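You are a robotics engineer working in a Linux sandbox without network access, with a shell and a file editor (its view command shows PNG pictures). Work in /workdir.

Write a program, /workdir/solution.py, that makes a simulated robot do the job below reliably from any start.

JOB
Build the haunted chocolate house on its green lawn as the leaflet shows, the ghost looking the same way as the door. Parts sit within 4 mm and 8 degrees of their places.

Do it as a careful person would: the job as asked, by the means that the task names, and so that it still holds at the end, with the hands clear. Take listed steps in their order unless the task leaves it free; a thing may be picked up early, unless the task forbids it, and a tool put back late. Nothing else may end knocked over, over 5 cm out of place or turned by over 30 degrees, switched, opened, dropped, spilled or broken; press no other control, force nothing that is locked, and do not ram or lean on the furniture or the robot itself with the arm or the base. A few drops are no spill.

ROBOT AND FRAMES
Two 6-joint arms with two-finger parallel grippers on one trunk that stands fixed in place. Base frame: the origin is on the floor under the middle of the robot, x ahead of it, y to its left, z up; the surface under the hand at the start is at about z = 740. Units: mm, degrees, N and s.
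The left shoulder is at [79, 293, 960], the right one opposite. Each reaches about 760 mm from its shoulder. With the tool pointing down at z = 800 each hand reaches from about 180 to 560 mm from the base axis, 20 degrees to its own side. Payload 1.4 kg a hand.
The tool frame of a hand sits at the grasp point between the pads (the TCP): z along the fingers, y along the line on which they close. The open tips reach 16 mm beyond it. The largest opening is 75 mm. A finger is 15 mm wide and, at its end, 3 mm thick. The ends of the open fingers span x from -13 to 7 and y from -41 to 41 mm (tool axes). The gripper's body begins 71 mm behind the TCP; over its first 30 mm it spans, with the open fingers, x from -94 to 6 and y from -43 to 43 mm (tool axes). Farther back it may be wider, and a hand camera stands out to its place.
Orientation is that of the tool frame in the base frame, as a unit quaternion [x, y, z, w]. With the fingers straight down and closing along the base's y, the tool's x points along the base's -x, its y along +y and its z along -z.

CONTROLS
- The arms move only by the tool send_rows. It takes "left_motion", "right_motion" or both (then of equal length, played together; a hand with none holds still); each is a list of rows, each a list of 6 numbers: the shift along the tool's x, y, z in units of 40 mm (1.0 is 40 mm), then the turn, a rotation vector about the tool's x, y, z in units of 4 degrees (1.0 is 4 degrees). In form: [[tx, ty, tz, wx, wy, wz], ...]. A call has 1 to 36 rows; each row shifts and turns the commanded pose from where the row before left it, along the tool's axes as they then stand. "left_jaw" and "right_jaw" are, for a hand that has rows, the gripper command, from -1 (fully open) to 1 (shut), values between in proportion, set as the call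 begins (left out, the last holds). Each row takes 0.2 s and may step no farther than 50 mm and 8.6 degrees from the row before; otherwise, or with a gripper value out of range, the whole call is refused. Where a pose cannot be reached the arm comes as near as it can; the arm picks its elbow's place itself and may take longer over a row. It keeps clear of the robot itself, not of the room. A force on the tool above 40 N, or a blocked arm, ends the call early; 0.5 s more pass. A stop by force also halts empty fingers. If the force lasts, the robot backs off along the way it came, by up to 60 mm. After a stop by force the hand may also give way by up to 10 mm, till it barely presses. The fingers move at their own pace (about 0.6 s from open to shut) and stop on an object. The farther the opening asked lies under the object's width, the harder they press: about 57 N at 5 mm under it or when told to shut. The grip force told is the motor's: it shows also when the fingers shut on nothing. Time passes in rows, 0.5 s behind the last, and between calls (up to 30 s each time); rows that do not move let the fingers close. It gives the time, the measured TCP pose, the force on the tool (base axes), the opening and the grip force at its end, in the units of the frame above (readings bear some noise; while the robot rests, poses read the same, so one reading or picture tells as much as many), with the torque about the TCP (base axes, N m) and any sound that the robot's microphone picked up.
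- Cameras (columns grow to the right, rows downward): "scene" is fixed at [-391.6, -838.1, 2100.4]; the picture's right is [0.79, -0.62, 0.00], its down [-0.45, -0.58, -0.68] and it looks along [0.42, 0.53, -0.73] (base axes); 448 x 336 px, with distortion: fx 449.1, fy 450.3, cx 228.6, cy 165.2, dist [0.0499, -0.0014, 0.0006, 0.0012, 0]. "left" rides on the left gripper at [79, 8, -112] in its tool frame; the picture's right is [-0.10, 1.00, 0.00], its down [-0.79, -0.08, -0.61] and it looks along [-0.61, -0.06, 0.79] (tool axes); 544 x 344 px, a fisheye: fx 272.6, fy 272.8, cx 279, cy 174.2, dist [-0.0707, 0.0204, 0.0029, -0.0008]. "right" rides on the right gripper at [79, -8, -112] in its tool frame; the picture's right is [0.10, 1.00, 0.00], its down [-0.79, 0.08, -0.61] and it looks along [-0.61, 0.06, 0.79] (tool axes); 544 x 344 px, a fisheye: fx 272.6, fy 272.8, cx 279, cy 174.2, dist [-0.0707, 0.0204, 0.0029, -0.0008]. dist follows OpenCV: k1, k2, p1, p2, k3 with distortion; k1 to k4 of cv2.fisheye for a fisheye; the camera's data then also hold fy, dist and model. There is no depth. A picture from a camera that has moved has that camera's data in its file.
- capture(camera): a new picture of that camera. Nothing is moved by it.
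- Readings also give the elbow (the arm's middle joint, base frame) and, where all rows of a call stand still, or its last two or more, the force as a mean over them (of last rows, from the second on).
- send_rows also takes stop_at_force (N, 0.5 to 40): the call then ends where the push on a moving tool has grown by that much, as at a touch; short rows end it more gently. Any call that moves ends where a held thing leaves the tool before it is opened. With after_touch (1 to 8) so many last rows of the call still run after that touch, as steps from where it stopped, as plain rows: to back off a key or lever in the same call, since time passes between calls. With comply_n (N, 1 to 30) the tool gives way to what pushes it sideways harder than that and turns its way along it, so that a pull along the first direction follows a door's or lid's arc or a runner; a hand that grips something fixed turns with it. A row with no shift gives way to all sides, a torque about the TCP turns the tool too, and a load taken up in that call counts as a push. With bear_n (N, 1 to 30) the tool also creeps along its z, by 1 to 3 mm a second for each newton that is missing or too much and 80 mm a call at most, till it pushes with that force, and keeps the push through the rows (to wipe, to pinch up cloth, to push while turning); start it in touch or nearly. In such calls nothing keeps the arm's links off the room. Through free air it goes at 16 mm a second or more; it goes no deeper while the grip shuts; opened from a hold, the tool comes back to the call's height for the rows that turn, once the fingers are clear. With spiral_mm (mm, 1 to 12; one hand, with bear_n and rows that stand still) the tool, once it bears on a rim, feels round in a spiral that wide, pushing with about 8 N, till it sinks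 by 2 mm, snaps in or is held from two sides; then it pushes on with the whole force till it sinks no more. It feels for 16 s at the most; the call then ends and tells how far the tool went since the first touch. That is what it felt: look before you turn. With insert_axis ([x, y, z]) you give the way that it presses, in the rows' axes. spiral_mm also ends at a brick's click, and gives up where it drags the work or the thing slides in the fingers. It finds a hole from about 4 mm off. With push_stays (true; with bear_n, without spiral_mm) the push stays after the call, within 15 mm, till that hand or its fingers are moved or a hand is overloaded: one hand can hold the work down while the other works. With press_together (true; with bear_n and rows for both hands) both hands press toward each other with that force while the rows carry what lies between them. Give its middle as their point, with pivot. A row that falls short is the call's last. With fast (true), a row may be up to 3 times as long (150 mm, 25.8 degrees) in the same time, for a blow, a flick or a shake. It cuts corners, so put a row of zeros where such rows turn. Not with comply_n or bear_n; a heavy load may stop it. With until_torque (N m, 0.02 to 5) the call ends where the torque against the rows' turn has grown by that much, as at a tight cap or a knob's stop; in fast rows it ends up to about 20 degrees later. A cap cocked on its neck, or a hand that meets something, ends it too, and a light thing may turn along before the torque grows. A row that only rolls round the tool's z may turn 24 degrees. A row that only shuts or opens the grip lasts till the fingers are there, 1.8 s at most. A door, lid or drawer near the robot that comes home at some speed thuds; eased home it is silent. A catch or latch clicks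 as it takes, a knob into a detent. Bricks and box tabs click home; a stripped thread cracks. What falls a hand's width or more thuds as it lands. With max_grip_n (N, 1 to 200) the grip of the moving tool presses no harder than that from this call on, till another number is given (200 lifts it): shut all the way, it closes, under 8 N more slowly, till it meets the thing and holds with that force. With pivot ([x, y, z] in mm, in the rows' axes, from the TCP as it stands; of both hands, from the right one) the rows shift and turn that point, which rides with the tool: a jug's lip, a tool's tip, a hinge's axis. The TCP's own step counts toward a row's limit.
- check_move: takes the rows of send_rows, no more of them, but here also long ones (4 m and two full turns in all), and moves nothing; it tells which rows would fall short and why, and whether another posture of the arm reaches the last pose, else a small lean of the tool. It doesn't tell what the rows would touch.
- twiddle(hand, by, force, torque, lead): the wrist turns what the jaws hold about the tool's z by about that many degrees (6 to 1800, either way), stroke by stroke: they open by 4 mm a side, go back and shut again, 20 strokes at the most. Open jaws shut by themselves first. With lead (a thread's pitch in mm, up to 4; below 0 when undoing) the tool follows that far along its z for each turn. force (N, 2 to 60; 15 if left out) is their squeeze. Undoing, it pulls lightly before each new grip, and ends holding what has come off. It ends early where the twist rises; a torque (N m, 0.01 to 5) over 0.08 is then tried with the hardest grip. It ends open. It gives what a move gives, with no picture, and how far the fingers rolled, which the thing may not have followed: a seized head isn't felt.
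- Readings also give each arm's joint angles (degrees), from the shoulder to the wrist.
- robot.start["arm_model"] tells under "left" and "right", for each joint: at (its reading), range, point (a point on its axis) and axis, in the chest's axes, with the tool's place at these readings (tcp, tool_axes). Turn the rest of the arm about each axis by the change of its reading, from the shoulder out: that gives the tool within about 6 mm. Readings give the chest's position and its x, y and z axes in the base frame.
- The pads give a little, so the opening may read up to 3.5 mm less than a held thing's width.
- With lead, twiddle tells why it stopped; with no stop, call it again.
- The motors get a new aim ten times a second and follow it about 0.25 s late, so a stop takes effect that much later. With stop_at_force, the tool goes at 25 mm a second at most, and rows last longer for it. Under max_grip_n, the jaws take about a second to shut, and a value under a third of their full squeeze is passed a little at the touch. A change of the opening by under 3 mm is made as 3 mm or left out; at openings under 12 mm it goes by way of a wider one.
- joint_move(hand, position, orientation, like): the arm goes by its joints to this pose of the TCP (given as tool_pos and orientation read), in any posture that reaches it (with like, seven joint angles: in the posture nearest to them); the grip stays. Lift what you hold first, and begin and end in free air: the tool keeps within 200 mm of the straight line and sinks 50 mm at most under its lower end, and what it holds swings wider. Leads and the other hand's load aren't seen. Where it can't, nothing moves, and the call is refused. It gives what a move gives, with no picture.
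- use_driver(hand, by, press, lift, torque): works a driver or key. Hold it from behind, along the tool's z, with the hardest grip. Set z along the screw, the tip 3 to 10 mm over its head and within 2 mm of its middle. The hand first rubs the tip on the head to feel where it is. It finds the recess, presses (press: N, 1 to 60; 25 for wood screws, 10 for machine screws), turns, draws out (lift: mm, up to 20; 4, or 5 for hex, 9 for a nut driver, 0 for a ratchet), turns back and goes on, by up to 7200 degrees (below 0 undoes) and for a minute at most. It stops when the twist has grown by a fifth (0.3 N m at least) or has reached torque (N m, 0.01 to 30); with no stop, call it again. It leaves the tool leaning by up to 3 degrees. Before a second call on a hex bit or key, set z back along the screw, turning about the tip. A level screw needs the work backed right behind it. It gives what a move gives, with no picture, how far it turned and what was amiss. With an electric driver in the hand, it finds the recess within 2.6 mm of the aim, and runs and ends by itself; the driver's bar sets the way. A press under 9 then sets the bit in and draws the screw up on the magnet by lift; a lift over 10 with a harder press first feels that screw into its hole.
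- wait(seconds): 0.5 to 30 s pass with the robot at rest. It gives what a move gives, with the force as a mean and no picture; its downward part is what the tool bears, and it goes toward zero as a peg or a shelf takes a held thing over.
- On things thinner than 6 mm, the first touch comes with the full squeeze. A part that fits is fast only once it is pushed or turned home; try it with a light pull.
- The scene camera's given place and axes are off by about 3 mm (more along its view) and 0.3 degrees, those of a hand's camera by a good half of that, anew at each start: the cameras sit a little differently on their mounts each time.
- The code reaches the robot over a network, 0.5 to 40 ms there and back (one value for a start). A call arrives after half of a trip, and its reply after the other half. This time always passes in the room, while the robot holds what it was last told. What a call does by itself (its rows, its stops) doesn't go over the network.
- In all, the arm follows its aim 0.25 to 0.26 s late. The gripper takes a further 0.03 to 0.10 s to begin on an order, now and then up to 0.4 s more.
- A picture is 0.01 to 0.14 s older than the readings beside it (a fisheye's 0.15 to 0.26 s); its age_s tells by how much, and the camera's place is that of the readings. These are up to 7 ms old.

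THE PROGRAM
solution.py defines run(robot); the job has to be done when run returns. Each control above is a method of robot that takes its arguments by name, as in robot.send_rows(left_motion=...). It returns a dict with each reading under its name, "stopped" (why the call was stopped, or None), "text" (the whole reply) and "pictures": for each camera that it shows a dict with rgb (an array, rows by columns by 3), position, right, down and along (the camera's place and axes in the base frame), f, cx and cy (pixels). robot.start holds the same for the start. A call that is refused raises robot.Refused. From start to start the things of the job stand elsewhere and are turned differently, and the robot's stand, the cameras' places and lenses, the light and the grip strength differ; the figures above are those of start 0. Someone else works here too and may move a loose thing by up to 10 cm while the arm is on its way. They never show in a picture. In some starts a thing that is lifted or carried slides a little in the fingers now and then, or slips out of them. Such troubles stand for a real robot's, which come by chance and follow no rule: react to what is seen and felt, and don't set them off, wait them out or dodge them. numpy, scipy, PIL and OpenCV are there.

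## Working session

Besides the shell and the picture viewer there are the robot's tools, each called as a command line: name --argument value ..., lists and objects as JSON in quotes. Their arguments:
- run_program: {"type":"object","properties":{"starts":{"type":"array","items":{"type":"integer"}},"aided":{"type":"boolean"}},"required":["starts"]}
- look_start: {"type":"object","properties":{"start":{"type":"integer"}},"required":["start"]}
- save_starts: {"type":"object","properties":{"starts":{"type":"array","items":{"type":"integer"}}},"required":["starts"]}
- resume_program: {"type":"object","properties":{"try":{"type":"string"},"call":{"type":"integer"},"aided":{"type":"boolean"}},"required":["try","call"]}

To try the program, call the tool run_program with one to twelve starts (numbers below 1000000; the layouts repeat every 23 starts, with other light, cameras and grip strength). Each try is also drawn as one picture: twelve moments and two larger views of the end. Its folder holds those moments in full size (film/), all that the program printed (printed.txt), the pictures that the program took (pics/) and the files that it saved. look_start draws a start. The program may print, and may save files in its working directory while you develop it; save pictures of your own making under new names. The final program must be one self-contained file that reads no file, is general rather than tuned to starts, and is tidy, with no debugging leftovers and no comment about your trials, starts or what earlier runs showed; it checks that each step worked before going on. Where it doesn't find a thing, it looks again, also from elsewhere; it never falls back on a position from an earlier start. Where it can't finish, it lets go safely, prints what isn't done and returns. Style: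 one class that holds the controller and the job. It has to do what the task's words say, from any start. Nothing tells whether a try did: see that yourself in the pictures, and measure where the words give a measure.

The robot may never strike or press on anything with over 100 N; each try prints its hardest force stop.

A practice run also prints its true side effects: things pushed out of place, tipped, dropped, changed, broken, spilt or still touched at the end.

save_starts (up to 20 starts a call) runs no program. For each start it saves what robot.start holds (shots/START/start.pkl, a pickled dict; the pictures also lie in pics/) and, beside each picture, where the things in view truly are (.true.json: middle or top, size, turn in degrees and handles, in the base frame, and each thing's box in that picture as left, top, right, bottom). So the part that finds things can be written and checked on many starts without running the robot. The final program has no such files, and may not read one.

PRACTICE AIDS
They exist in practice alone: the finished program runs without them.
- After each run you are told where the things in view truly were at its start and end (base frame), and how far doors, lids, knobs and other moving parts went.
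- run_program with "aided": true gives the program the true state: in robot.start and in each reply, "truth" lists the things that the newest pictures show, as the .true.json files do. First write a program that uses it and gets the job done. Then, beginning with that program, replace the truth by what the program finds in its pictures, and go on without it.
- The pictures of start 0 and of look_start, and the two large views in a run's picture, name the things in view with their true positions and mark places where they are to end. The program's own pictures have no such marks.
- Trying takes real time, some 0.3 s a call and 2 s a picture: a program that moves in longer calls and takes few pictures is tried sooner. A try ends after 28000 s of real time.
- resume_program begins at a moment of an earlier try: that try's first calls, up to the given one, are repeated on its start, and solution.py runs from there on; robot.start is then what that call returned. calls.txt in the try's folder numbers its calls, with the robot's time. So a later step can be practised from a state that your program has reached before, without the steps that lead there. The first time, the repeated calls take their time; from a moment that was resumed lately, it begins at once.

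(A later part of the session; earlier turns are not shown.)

```bash
cd /workdir && ls && wc src/* && cat src/p1*
```

```text
a.py
asp.py
asp2.py
base.py
build.sh
cal.pkl
cal1.py
cal2.py
cal3.py
cam.py
cam2.py
carve.py
col.py
col2.py
colours.pkl
colplot.py
cw19.pkl
e1.py
e2.py
e3.py
e4.py
e5.py
ed.py
ev.sh
evo.py
face.py
fake.py
fc.py
geofit.py
geofit2.py
ih.py
ii.py
in2.py
inn.py
ins.py
kin.py
lawnfit.pkl
lg.sh
lk.py
log.pkl
mk.sh
mo.py
montage.py
mv.py
obs.pkl
old
pics
pt.py
pt2.py
pt3.py
pt4.py
pt5.py
pt6.py
pt7.py
ptall.sh
reach.py
res.sh
rp.py
runs
shots
slip.py
solution.py
src
st.py
st1.py
start0
sv.py
t1.py
t10.py
t11.py
t12.py
t2.py
t3.py
t4.py
t5.py
t6.py
t7.py
t8.py
t9.py
top.py
tr.py
truth.py
tt.py
v
vt.py
why.py
x1.py
x2.py
x3.py
   194    849   8034 src/dev.py
   469   3026  23151 src/p1.py
   565   3795  32674 src/p2.py
   401   2712  23830 src/p3.py
   465   2685  24633 src/p4.py
  2094  13067 112322 total
"""Builds the haunted chocolate house on its lawn.

The hand cameras match outlines of the parts' models to their pictures. One Kalman filter
keeps the places of all things together with the errors of both arms, so that a held part
and its hole are known relative to each other. Units: mm, degrees, N.
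"""
import functools
import itertools
from types import SimpleNamespace as Record

import cv2
import numpy as np
from scipy import ndimage
from scipy.interpolate import BPoly
from scipy.spatial import ConvexHull
from scipy.spatial.transform import Rotation

# ---------------------------------------------------------------- poses

X, Y, Z = range(3)
TABLE, OPEN = 740.0, 75.0
DOWN = np.diag([-1.0, 1.0, -1.0, 1.0])


def turn(axis, degrees):
    angle = np.radians(degrees)
    pose = np.tile(np.eye(4), np.shape(angle) + (1, 1))
    i, j = (axis + 1) % 3, (axis + 2) % 3
    pose[..., i, i] = pose[..., j, j] = np.cos(angle)
    pose[..., j, i] = np.sin(angle)
    pose[..., i, j] = -np.sin(angle)
    return pose


def shift(x=0.0, y=0.0, z=0.0):
    pose = np.eye(4)
    pose[:3, 3] = x, y, z
    return pose


def as_pose(step):
    """The pose made by a shift and a rotation vector (six numbers)."""
    pose = shift(*step[:3])
    pose[:3, :3] = Rotation.from_rotvec(step[3:], degrees=True).as_matrix()
    return pose


def as_step(pose):
    return np.r_[pose[:3, 3], Rotation.from_matrix(pose[:3, :3]).as_rotvec(degrees=True)]


def between(start, end):
    """The end pose in the start pose's frame."""
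    return np.linalg.inv(start) @ end


def apply(pose, points):
    return points @ np.swapaxes(pose[..., :3, :3], -1, -2) + pose[..., None, :3, 3]


def adjoint(pose):
    """Carries a small step from a pose's own frame into the frame that it is given in."""
    matrix = np.zeros((6, 6))
    matrix[:3, :3] = matrix[3:, 3:] = pose[:3, :3]
    matrix[:3, 3:] = np.radians(np.cross(pose[:3, 3], pose[:3, :3].T).T)
    return matrix


def length(vectors):
    return np.linalg.norm(vectors, axis=-1)


def unit(vectors):
    return vectors / (length(vectors)[..., None] + 1e-12)


# ---------------------------------------------------------------- arms

SIDE = {'left': 1.0, 'right': -1.0}
OTHER = {'left': 'right', 'right': 'left'}
LOWER = np.array([-148.0, -88.0, 24.0, -88.0, 2.0, -118.0])
UPPER = np.array([173.0, 118.0, 175.0, 88.0, 178.0, 118.0])
JOINT_AXES = (Z, Y, Y, Y, X, Z)
UPPER_ARM, FOREARM, WRIST = 264.0, (245.0, 60.0), 74.0
WRIST_TO_TOOL = shift(-44.0, 0.0, -166.3) @ DOWN
CAMERA_PLACE = np.array([79.0, 7.7, -112.4])


def joint_signs(hand):
    return np.array([-SIDE[hand], 1, 1, 1, SIDE[hand], SIDE[hand]])


def arm_frames(hand, joints):
    """The frames of the six joints and of the tool."""
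    angles = (np.asarray(joints) - [0, 0, 90, 90, 90, 0]) * joint_signs(hand)
    links = (shift(60, 300 * SIDE[hand], 960), shift(20), shift(z=UPPER_ARM),
             shift(FOREARM[0], 0, FOREARM[1]), shift(z=-WRIST), np.eye(4))
    frames = [np.eye(4)]
    for k, (link, axis) in enumerate(zip(links, JOINT_AXES)):
        frames.append(frames[-1] @ link @ turn(axis, angles[..., k]))
    return frames[1:] + [frames[-1] @ WRIST_TO_TOOL]


def arm_joints(hand, tool):
    """The joint angles for tool poses, elbow up; NaN beyond reach."""
    side = SIDE[hand]
    wrist = tool @ np.linalg.inv(WRIST_TO_TOOL)
    x, y, z = np.moveaxis(wrist[..., :3, 3] - [60, 300 * side, 960], -1, 0)
    heading = np.degrees(np.arctan2(y, x))
    local = turn(Z, -heading) @ wrist
    swing = np.degrees(np.arcsin(np.clip(-local[..., 1, 2], -1, 1)))
    pitch = np.arctan2(local[..., 0, 2], local[..., 2, 2])
    roll = np.degrees(np.arctan2(local[..., 1, 0], local[..., 1, 1]))
    out, up = np.hypot(x, y) - 20 + WRIST * np.sin(pitch), z + WRIST * np.cos(pitch)
    a, b, c = UPPER_ARM, np.hypot(*FOREARM), np.hypot(out, up)
    with np.errstate(invalid='ignore'):
        shoulder = np.degrees(np.arctan2(out, up) - np.arccos((a * a + c * c - b * b) / (2 * a * c)))
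        elbow = np.degrees(np.arccos((c * c - a * a - b * b) / (2 * a * b)) + np.arctan2(*FOREARM[::-1]))
    return np.stack([-side * heading, shoulder, elbow, np.degrees(pitch) - shoulder - elbow + 180,
                     90 + side * swing, side * roll], -1)


def joint_room(joints):
    """Degrees left to the nearest joint limit; negative beyond reach.

    A stretched arm bends its wrist less far, and the wrist has to stay in front of the shoulder's upright axis.
    """
    upper, fore, hand = np.moveaxis(np.radians(np.cumsum(joints[..., 1:4], -1)), -1, 0)
    out = 20 + UPPER_ARM * np.sin(upper) + FOREARM[0] * np.sin(fore) - FOREARM[1] * np.cos(fore) + WRIST * np.sin(hand)
    room = np.minimum(74 + 0.21 * joints[..., 2] - joints[..., 3], (out - 40) / 4)
    return np.nan_to_num(np.minimum(np.minimum(joints - LOWER, UPPER - joints).min(-1), room), nan=-99.0)


# ---------------------------------------------------------------- pictures

# A shade is a brightness, red over green and blue over green, as logarithms less the table's.
# Each colour runs from its shade in the dark to its shade in the light, with a spread about that line.
COLOURS = {
    'table': ((-0.70, 0.04, -0.03), (0.08, -0.01, 0.01), (0.12, 0.025, 0.04)),
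    'wood': ((-1.05, 0.14, -0.15), (-0.15, 0.05, 0.04), (0.15, 0.03, 0.06)),
    'green': ((-1.25, -0.70, -0.20), (-0.40, -0.60, 0.02), (0.17, 0.075, 0.06)),
    'moss': ((-1.90, -0.65, -0.25), (-1.20, -0.72, -0.20), (0.25, 0.14, 0.14)),
    'hole': ((-1.65, -0.62, -0.16), (-0.55, -0.16, 0.27), (0.42, 0.10, 0.09)),
    'grey': ((-1.40, 0.05, -0.04), (-0.10, -0.21, 0.33), (0.36, 0.045, 0.055)),
    'brown': ((-1.90, 0.30, -0.25), (-0.70, 0.06, 0.20), (0.22, 0.07, 0.13)),
    'yellow': ((-1.60, 0.18, -1.00), (-0.55, 0.06, -1.05), (0.20, 0.06, 0.24)),
    'orange': ((-1.30, 0.56, -1.05), (-0.18, 0.36, -0.22), (0.18, 0.05, 0.15)),
    'purple': ((-0.92, 0.23, 0.88), (-0.22, 0.02, 0.70), (0.20, 0.06, 0.16)),
    'cream': ((-0.55, -0.01, 0.03), (0.32, -0.14, 0.23), (0.14, 0.025, 0.035)),
    'paper': ((-0.15, -0.15, 0.27), (0.35, -0.17, 0.30), (0.12, 0.025, 0.035)),
    'black': ((-1.70, -0.08, 0.18), (-0.85, -0.16, 0.31), (0.20, 0.045, 0.08)),
}
COLOUR = {name: index for index, name in enumerate(COLOURS)}
DARK, LIGHT, BLUR = np.array(list(COLOURS.values()), np.float32).transpose(1, 0, 2)
COLOUR_VOLUME = BLUR.prod(1) * (1 + length((LIGHT - DARK) / BLUR) / 2.5)
TO_SHADES = np.array([[1 / 3, 1, 0], [1 / 3, -1, -1], [1 / 3, 0, 1]], np.float32)
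LAWN_TINT = np.array([0, -0.22, -0.03], np.float32)
CONTRAST = np.array([0.25, 0.07, 0.10], np.float32)


def shades(rgb):
    return np.log(rgb + 6.0) @ TO_SHADES


def likeness(shade, colour):
    """From 1 for a colour's own shades down to 0 far from them."""
    offset, run = (shade - DARK[colour]) / BLUR[colour], (LIGHT[colour] - DARK[colour]) / BLUR[colour]
    share = (np.einsum('...k,...k', offset, run) / (run * run).sum(-1)).clip(0, 1)
    offset = offset - share[..., None] * run
    return 1 / (1 + np.einsum('...k,...k', offset, offset) / 12)


def bend(lens, angle):
    k, square = lens['dist'], angle * angle
    return 1 + square * (k[0] + square * (k[1] + square * (k[2] + square * k[3])))


def to_pixels(lens, points):
    radius = np.hypot(points[..., 0], points[..., 1]) + 1e-9
    angle = np.minimum(np.arctan2(radius, points[..., 2]), 1.6)
    scale = (angle * bend(lens, angle) / radius)[..., None]
    return points[..., :2] * scale * (lens['f'], lens['fy']) + (lens['cx'], lens['cy'])


def to_rays(lens, pixels):
    flat = (pixels - (lens['cx'], lens['cy'])) / (lens['f'], lens['fy'])
    angle = radius = length(flat)
    for _ in range(4):
        angle = radius / bend(lens, angle)
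    return np.concatenate([unit(flat) * np.sin(angle)[..., None], np.cos(angle)[..., None]], -1)


def sample(image, pixels):
    """An image's values at a table of pixels."""
    return cv2.remap(image, pixels.astype(np.float32), None, cv2.INTER_LINEAR, borderMode=cv2.BORDER_REPLICATE)


# ---------------------------------------------------------------- models of the things

def box(xs, ys, zs):
    return np.array(list(itertools.product(xs, ys, zs)), float)


def plate(outline, front=-4.0, back=4.0, x=0.0):
    """An upright plate from the right half of its outline (x, z)."""
    return np.array([(x + side * u, y, z) for u, z in outline for side in (-1, 1) for y in (front, back)], float)


def lathe(profile, x=0.0, y=0.0, sides=20):
    """A round body from its profile (radius, z)."""
    angles = np.arange(sides) * 2 * np.pi / sides
    grow = 1 + (np.pi / sides) ** 2 / 3
    return np.array([(x + r * grow * np.cos(a), y + r * grow * np.sin(a), z) for r, z in profile for a in angles])


def arc(radius, z, angles=(0, 22.5, 45, 67.5, 90), height=None):
    return [(radius * np.cos(a), z + (height or radius) * np.sin(a)) for a in np.radians(angles)]


def model(*bodies, marks=()):
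    """Joins convex bodies and flat marks on them, each given as (corners, colour)."""
    planes, firsts, edges, faces, owners = [], [], [], [], []
    pieces = list(bodies) + list(marks)
    for index, (corners, _) in enumerate(pieces):
        hull = ConvexHull(corners)
        own, face = np.unique(np.round(hull.equations, 5), axis=0, return_inverse=True)
        face = face.ravel() + len(planes)
        firsts.append(len(planes))
        planes.extend(own)
        for i, k in itertools.product(range(len(face)), range(3)):
            if face[i] < face[hull.neighbors[i, k]]:
                edges.append(corners[np.delete(hull.simplices[i], k)])
                faces.append((face[i], face[hull.neighbors[i, k]]))
                owners.append(index)
    corners = np.vstack([corners for corners, _ in bodies])
    middle = (corners.min(0) + corners.max(0)) / 2
    planes, edges, faces = np.array(planes), np.array(edges), np.array(faces)
    across = length(np.abs(edges[:, 1] - edges[:, 0]) - [0, 8, 0]) < 0.01
    centred = np.c_[planes[:, :3], planes @ np.r_[middle, 1]].astype(np.float32)
    return Record(walls=np.split(centred, firsts[1:])[:len(bodies)], half=(corners.max(0) - middle).astype(np.float32),
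                  planes=planes, firsts=firsts, edges=edges, faces=faces, owners=np.array(owners),
                  sharp=across & (planes[faces, :3].prod(1).sum(1) < 0.85), thin=np.ptp(corners, axis=0).argmin(),
                  colours=np.array([COLOUR[colour] for _, colour in pieces]), bodies=len(bodies), pieces=pieces,
                  corners=corners, middle=middle, radius=length(corners - middle).max())


def slot(x, y, size_x, size_y, top):
    return box((x - size_x / 2, x + size_x / 2), (y - size_y / 2, y + size_y / 2), (top - 0.1, top + 0.02)), 'hole'


def socket(x, y, radius):
    return lathe([(radius, 15.9), (radius, 16.02)], x, y), 'hole'


def window(x, sill, top):
    return plate([(9.2, sill)] + arc(9.2, top - 9), -4.9, 4.9, x), 'yellow'


def gripper_bodies(gap, grow=0.0):
    """The gripper's body and its fingers in the tool frame, the two tips last, grown on their outer sides."""
    sections = ((-68, -95, 10, 24), (-49, -95, 9, 19), (-38, -62, 9, 14), (-15, -36, 8, 6), (16 + grow, -8, 7, 3))
    bodies = [box((-95, 6 + 4 * grow), (-43 - grow, 43 + grow), (-106, -70 + 3 * grow))]
    for pair, side in itertools.product(zip(sections, sections[1:]), (-1, 1)):
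        bodies.append(np.vstack([box((back, front + grow), side * (gap / 2 + np.array([0, thick + grow])), [z])
                                 for z, back, front, thick in pair]))
    return bodies


def dark(bodies):
    return model(*[(body, 'black') for body in bodies])


@functools.lru_cache(maxsize=None)
def gripper(gap):
    return dark(gripper_bodies(gap, 2.0))


def tab(half_width, colour='brown'):
    return plate([(half_width, 0), (half_width, 10)]), colour


def peg(radius, colour, height=10.0):
    return lathe([(radius, 0), (radius, height)]), colour


def roof_slope(side):
    outline = [(0, 58.7), (0, 65.5), (68, 3.7), (64.6, 0)]
    return np.array([(side * x, y, z) for x, z in outline for y in (-56, 56)], float), 'purple'


GABLE = (plate([(55, 9.5), (55, 68), (0, 118)]), 'brown'), tab(40)
MODELS = {
    'lawn': model(
        (box((-140, 140), (-100, 100), (0, 6)), 'grey'), (box((-125, 125), (-85, 85), (6, 15.98)), 'moss'),
        marks=[(box((-125, 125), (-85, 85), (15.9, 16)), 'green'),
               slot(-25, 63, 81, 9, 16), slot(-25, -19, 81, 9, 16), slot(-76, 22, 9, 53, 16), slot(26, 22, 9, 53, 16),
               slot(-96, -60, 27, 9, 16), slot(-54, -60, 27, 9, 16),
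               socket(88, -48, 14.5), socket(28, -56, 11.5), socket(80, 32, 20.5)]),
    'block': model((box((-65, 65), (-115, 115), (0, 18)), 'wood')),
    'leaflet': model((np.vstack([plate([(210, 0)], -96.5, -94), plate([(210, 265)], 94, 96.5)]), 'paper')),
    'side wall': model((plate([(36, 9.5), (36, 64)]), 'brown'), tab(26),
                       marks=[window(-16, 25, 52), window(16, 25, 52)]),
    'moon gable': model(*GABLE, marks=[(plate(arc(20, 64, range(-90, 91, 18)), -4.6, 4.6), 'cream')]),
    'door gable': model(*GABLE, marks=[window(-35.5, 31, 56), window(35.5, 31, 56), window(0, 69, 92),
                                       (plate([(14, 11)] + arc(14, 38), -6.6, -4), 'orange')]),
    'tombstone': model((plate([(15, 9.5)] + arc(15, 29)), 'grey'), tab(13, 'grey')),
    'roof': model(roof_slope(-1), roof_slope(1), (box((-9.6, 9.6), (-9.6, 9.6), (59, 91.8)), 'brown')),
    'tower': model((lathe([(19.9, 0), (19.9, 118)]), 'brown')),
    'spire': model((lathe([(22.8, 9), (22.8, 19), (1.6, 64.5)]), 'purple'), peg(13.5, 'purple', 9)),
    'ghost': model((lathe([(16.8, 9.5), (15, 20)]), 'cream'),
                   (lathe([(15, 20)] + arc(13.6, 43, height=15)), 'cream'), peg(14, 'cream')),
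    'pumpkin': model((lathe([(13.8, 10), (16.7, 14), (18.7, 19)] + arc(19.5, 25, range(0, 81, 20), 17.5)), 'orange'),
                     peg(11, 'orange'), (lathe([(2.3, 39), (2.3, 46)], sides=8), 'green')),
    'fingertips': dark([tip - [0.7, 0, 1.5] for tip in gripper_bodies(OPEN)[-2:]]),
}


def first_hits(shape, pose, rays):
    """How far rays from the origin run till they meet a model at a pose, and the piece that they meet."""
    depth, piece = np.full(len(rays), np.inf), np.zeros(len(rays), int)
    middle = apply(pose, shape.middle)[0]
    near = np.flatnonzero(length(middle - np.maximum(rays @ middle, 0)[:, None] * rays) < shape.radius + 1)
    if len(near):
        normals = shape.planes[:, :3] @ pose[:3, :3].T
        rate = rays[near] @ normals.T + 1e-12
        reach = (normals @ pose[:3, 3] - shape.planes[:, 3]) / rate
        enter = np.maximum.reduceat(np.where(rate < 0, reach, 0.0), shape.firsts, axis=1)
        leave = np.minimum.reduceat(np.where(rate > 0, reach, np.inf), shape.firsts, axis=1)
        enter[enter >= leave] = np.inf
        depth[near], piece[near] = enter.min(1), enter.argmin(1)
    return depth, piece


def contour(shape, pose, lens, spacing=4.0):
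    """Points on the outlines of a model's pieces and on a plate's corners, with their pixels and outward normals."""
    eye = np.linalg.inv(pose)[:, 3]
    sight = unit(eye[:3] - shape.edges.mean(1))
    slant = (shape.planes[shape.faces, :3] * sight[:, None]).sum(-1)
    crease = shape.sharp & (slant > 0.08).all(1)
    glancing = ((np.abs(shape.planes[shape.faces, Y]) > 0.999) & (slant > 0.01) & (slant < 0.14)).any(1)
    glancing |= (shape.owners >= shape.bodies) & (np.abs(sight[:, shape.thin]) < 0.25)
    shown = np.flatnonzero(((slant.prod(1) < 0) | crease) & ~glancing)
    ends = to_pixels(lens, apply(pose, shape.edges[shown]))
    counts = np.minimum(length(ends[:, 1] - ends[:, 0]) / spacing * np.where(shape.sharp[shown], 2, 1), 60)
    counts = np.diff(np.floor(np.r_[0.5, 0.5 + np.cumsum(counts)])).astype(int)
    edge = np.repeat(shown, counts)
    share = (np.arange(len(edge)) - np.repeat(np.cumsum(counts) - counts, counts) + 0.5) / np.repeat(counts, counts)
    share = np.where(shape.sharp[edge], 0.12 + 0.76 * share, share)
    along = shape.edges[edge, 1] - shape.edges[edge, 0]
    points = shape.edges[edge, 0] + share[:, None] * along
    outward = unit(shape.planes[shape.faces[edge], :3].sum(1))
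    pixels, ahead, outside = to_pixels(lens, apply(pose, np.stack([points, points + 0.05 * unit(along),
                                                                   points + 0.05 * outward])))
    normals = unit(ahead - pixels)[:, ::-1] * [1, -1]
    normals *= np.where(((outside - pixels) * normals).sum(1) < 0, -1, 1)[:, None]
    return points, pixels, normals, shape.owners[edge], crease[edge]


def pixel_rates(lens, pose, points):
    """How the points' pixels move with a small step of their frame: points by 2 by 6."""
    moved = np.stack([pose @ as_pose(step) for step in 0.02 * np.eye(6)])
    return (to_pixels(lens, apply(moved, points)) - to_pixels(lens, apply(pose, points))).transpose(1, 2, 0) / 0.02


def find_edges(view, pixels, normals, inner, outer, reach):
    """Searches along the normals for the step from the inner to the outer colour (-1: any other).

    Returns how far out it lies and how well it shows, from 0 to 1.
    """
    offsets = np.arange(-reach - 2, reach + 2.1, 0.5)
    line = pixels[:, None] + offsets[:, None] * normals[:, None]
    across = (normals[:, ::-1] * [1, -1])[:, None]
    rgb = sum(sample(view.rgb, line + side * across) for side in (-1, 0, 1)) / 3
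    shade = shades(rgb) - view.table
    inside, outside = shade[:, :-8], shade[:, 8:]
    step = (shade[:, 2:-6] - shade[:, 6:-2]) / CONTRAST
    fits_inside, fits_outside = (np.max([likeness(side - share * LAWN_TINT, colour[:, None]) for share in (0, 1, 2)], 0)
                                 for side, colour in ((inside, inner), (outside, outer)))
    fits_outside = np.where(outer[:, None] >= 0, fits_outside ** 2, 1 - 0.8 * likeness(outside, inner[:, None]) ** 3)
    strength = np.maximum((step * unit((inside - outside) / CONTRAST)).sum(-1), 0)
    peak = np.zeros(strength.shape, bool)
    peak[:, 1:-1] = (strength[:, 1:-1] >= strength[:, :-2]) & (strength[:, 1:-1] > strength[:, 2:])
    quality = peak * fits_inside ** 2 * fits_outside * strength ** 2 / (strength ** 2 + 1.0)
    best = (quality * np.exp(-0.4 * (offsets[4:-4] / reach) ** 2)).argmax(1)
    rows = np.arange(len(best))
    window = rgb[rows[:, None], best[:, None] + np.arange(9)]
    direction = (step[rows, best] / CONTRAST) @ TO_SHADES.T / (window.mean(1) + 6)
    slope = np.maximum(-np.diff((window * direction[:, None]).sum(-1)), 0) ** 2 + 1e-12
    return offsets[best + 4] + slope @ np.arange(-1.75, 2, 0.5) / slope.sum(1), quality[rows, best]


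# ---------------------------------------------------------------- clearances

def skin(corners, spacing):
    """Points all over a convex body, on its edges first."""
    shape = dark([corners])
    points = [np.linspace(a, b, int(2 * length(b - a) / spacing) + 2) for a, b in shape.edges]
    for a, b, c in corners[ConvexHull(corners).simplices]:
        count = int(2 * max(length(b - a), length(c - a)) / spacing) + 1
        points.append(a + np.array([(i, j) for i in range(count) for j in range(count - i)]) @ [b - a, c - a] / count)
    points = np.vstack(points)
    return np.vstack([corners, points[np.unique(points // spacing, axis=0, return_index=True)[1]]])


def hand_balls():
    """Balls that cover the shut hand: middle, radius, and which way each goes as the fingers open."""
    balls = [(-44, 0, z, 30, 0) for z in (-120, -150, -180)] + [(x, 0, -126, 12, 0) for x in (0, 20, 40, 60)]
    balls += [(*corner, 11, 0) for corner in box((77, 93), (-13, 13), (-130, -115))]
    for index, body in enumerate(gripper_bodies(0.0)):
        side = np.sign(body[:, 1].mean()) if index else 0
        balls += [(*point, 0, side) for point in skin(body, 7 if body[:, 2].max() > 0 else 12)]
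    return np.array(balls)


HAND = hand_balls()
HAND_BACK = HAND[HAND[:, 3] > 0]
SKINS = {kind: np.vstack([skin(corners, 10) for corners, _ in shape.pieces[:shape.bodies]])
         for kind, shape in MODELS.items() if kind != 'leaflet'}
# The robot's slab, its mast and the feet of its arms.
ROBOT_TRUNK = dark([box((-80, 165), (-440, 440), (795, 868)), box((-80, -12), (-35, 35), (868, 1400)),
                    *(lathe([(52, 868), (52, 1020)], 60, y, 8) for y in (-300, 300))])
LEAFLET_SPACE = dark([np.vstack([plate([(250, 0)], -100, 130), plate([(250, 270)], 92, 130)])])
UNSEEN_SPACE = dark([box((150, 900), (-700, 800), (TABLE, 875))])
# From the table's near edge: the drop before it, and the back corners, which hold other people's things.
DROP = dark([box((-400, 0), (-700, 800), (TABLE - 200, TABLE + 200))])
BACK_CORNERS = dark([box((495, 800), (-800, -385), (TABLE, 835)), box((500, 800), (560, 900), (TABLE, 905))])
# The upper arm, the forearm, the wrist and the back of the hand, by the numbers of their frames.
LINKS = {1: dark([box((-50, 50), (-55, 55), (-40, 300))]), 2: dark([box((-45, 290), (-50, 50), (-45, 105))]),
         3: dark([box((-45, 80), (-45, 45), (-120, 40))]),
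         6: dark([box((-78, -10), (-34, 34), (-215, -100)), box((-10, 105), (-26, 26), (-145, -105))])}
UNSEEN_LEAFLET = dark([box((640, 1000), (-700, 800), (TABLE, 1010))])
WORK_AREA = (150, 800), (-470, 640)
FAR, NO_LOAD = 70.0, np.zeros((0, 3))


def distances(obstacles, points):
    """How far points lie from the nearest obstacle (a model with its pose), up to FAR."""
    columns = np.ascontiguousarray(points.reshape(-1, 3).T, np.float32)
    nearest = np.full(columns.shape[1], FAR, np.float32)
    low, high = columns.min(1), columns.max(1)
    for shape, pose in obstacles:
        middle = apply(pose, shape.middle)[0]
        if length(middle - middle.clip(low, high)) < shape.radius + FAR:
            local = pose[:3, :3].T.astype(np.float32) @ (columns - middle[:, None].astype(np.float32))
            near = np.flatnonzero((np.abs(local) < shape.half[:, None] + FAR).all(0))
            local = local[:, near]
            for planes in shape.walls:
                nearest[near] = np.minimum(nearest[near], (planes[:, :3] @ local + planes[:, 3:]).max(0))
    return nearest.reshape(points.shape[:-1])


def grown(obstacles, margin):
    """Obstacles that count as so much larger on all sides."""
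    return [(Record(**dict(vars(shape), walls=[planes - np.float32([0, 0, 0, margin]) for planes in shape.walls])), pose)
            for shape, pose in obstacles]


def hand_room(tools, gap, obstacles, load=NO_LOAD, floor=True):
    """The room that the table and the obstacles leave about a hand and its load at each of these poses."""
    points = apply(tools, np.vstack([HAND[:, :3] + HAND[:, 4:] * [0, gap / 2, 0], load]))
    room = np.minimum(distances(obstacles, points), points[..., 2] - TABLE * floor)
    return (room - np.r_[HAND[:, 3], np.zeros(len(load))]).min(-1)


def rim(shape):
    """Points about 15 mm apart round a model's foot."""
    x, y, _ = shape.corners.max(0)
    corners = np.array([(x, y, 0), (-x, y, 0), (-x, -y, 0), (x, -y, 0), (x, y, 0)])
    return np.vstack([np.linspace(a, b, int(length(b - a) / 15) + 2)[1:] for a, b in zip(corners, corners[1:])])
```

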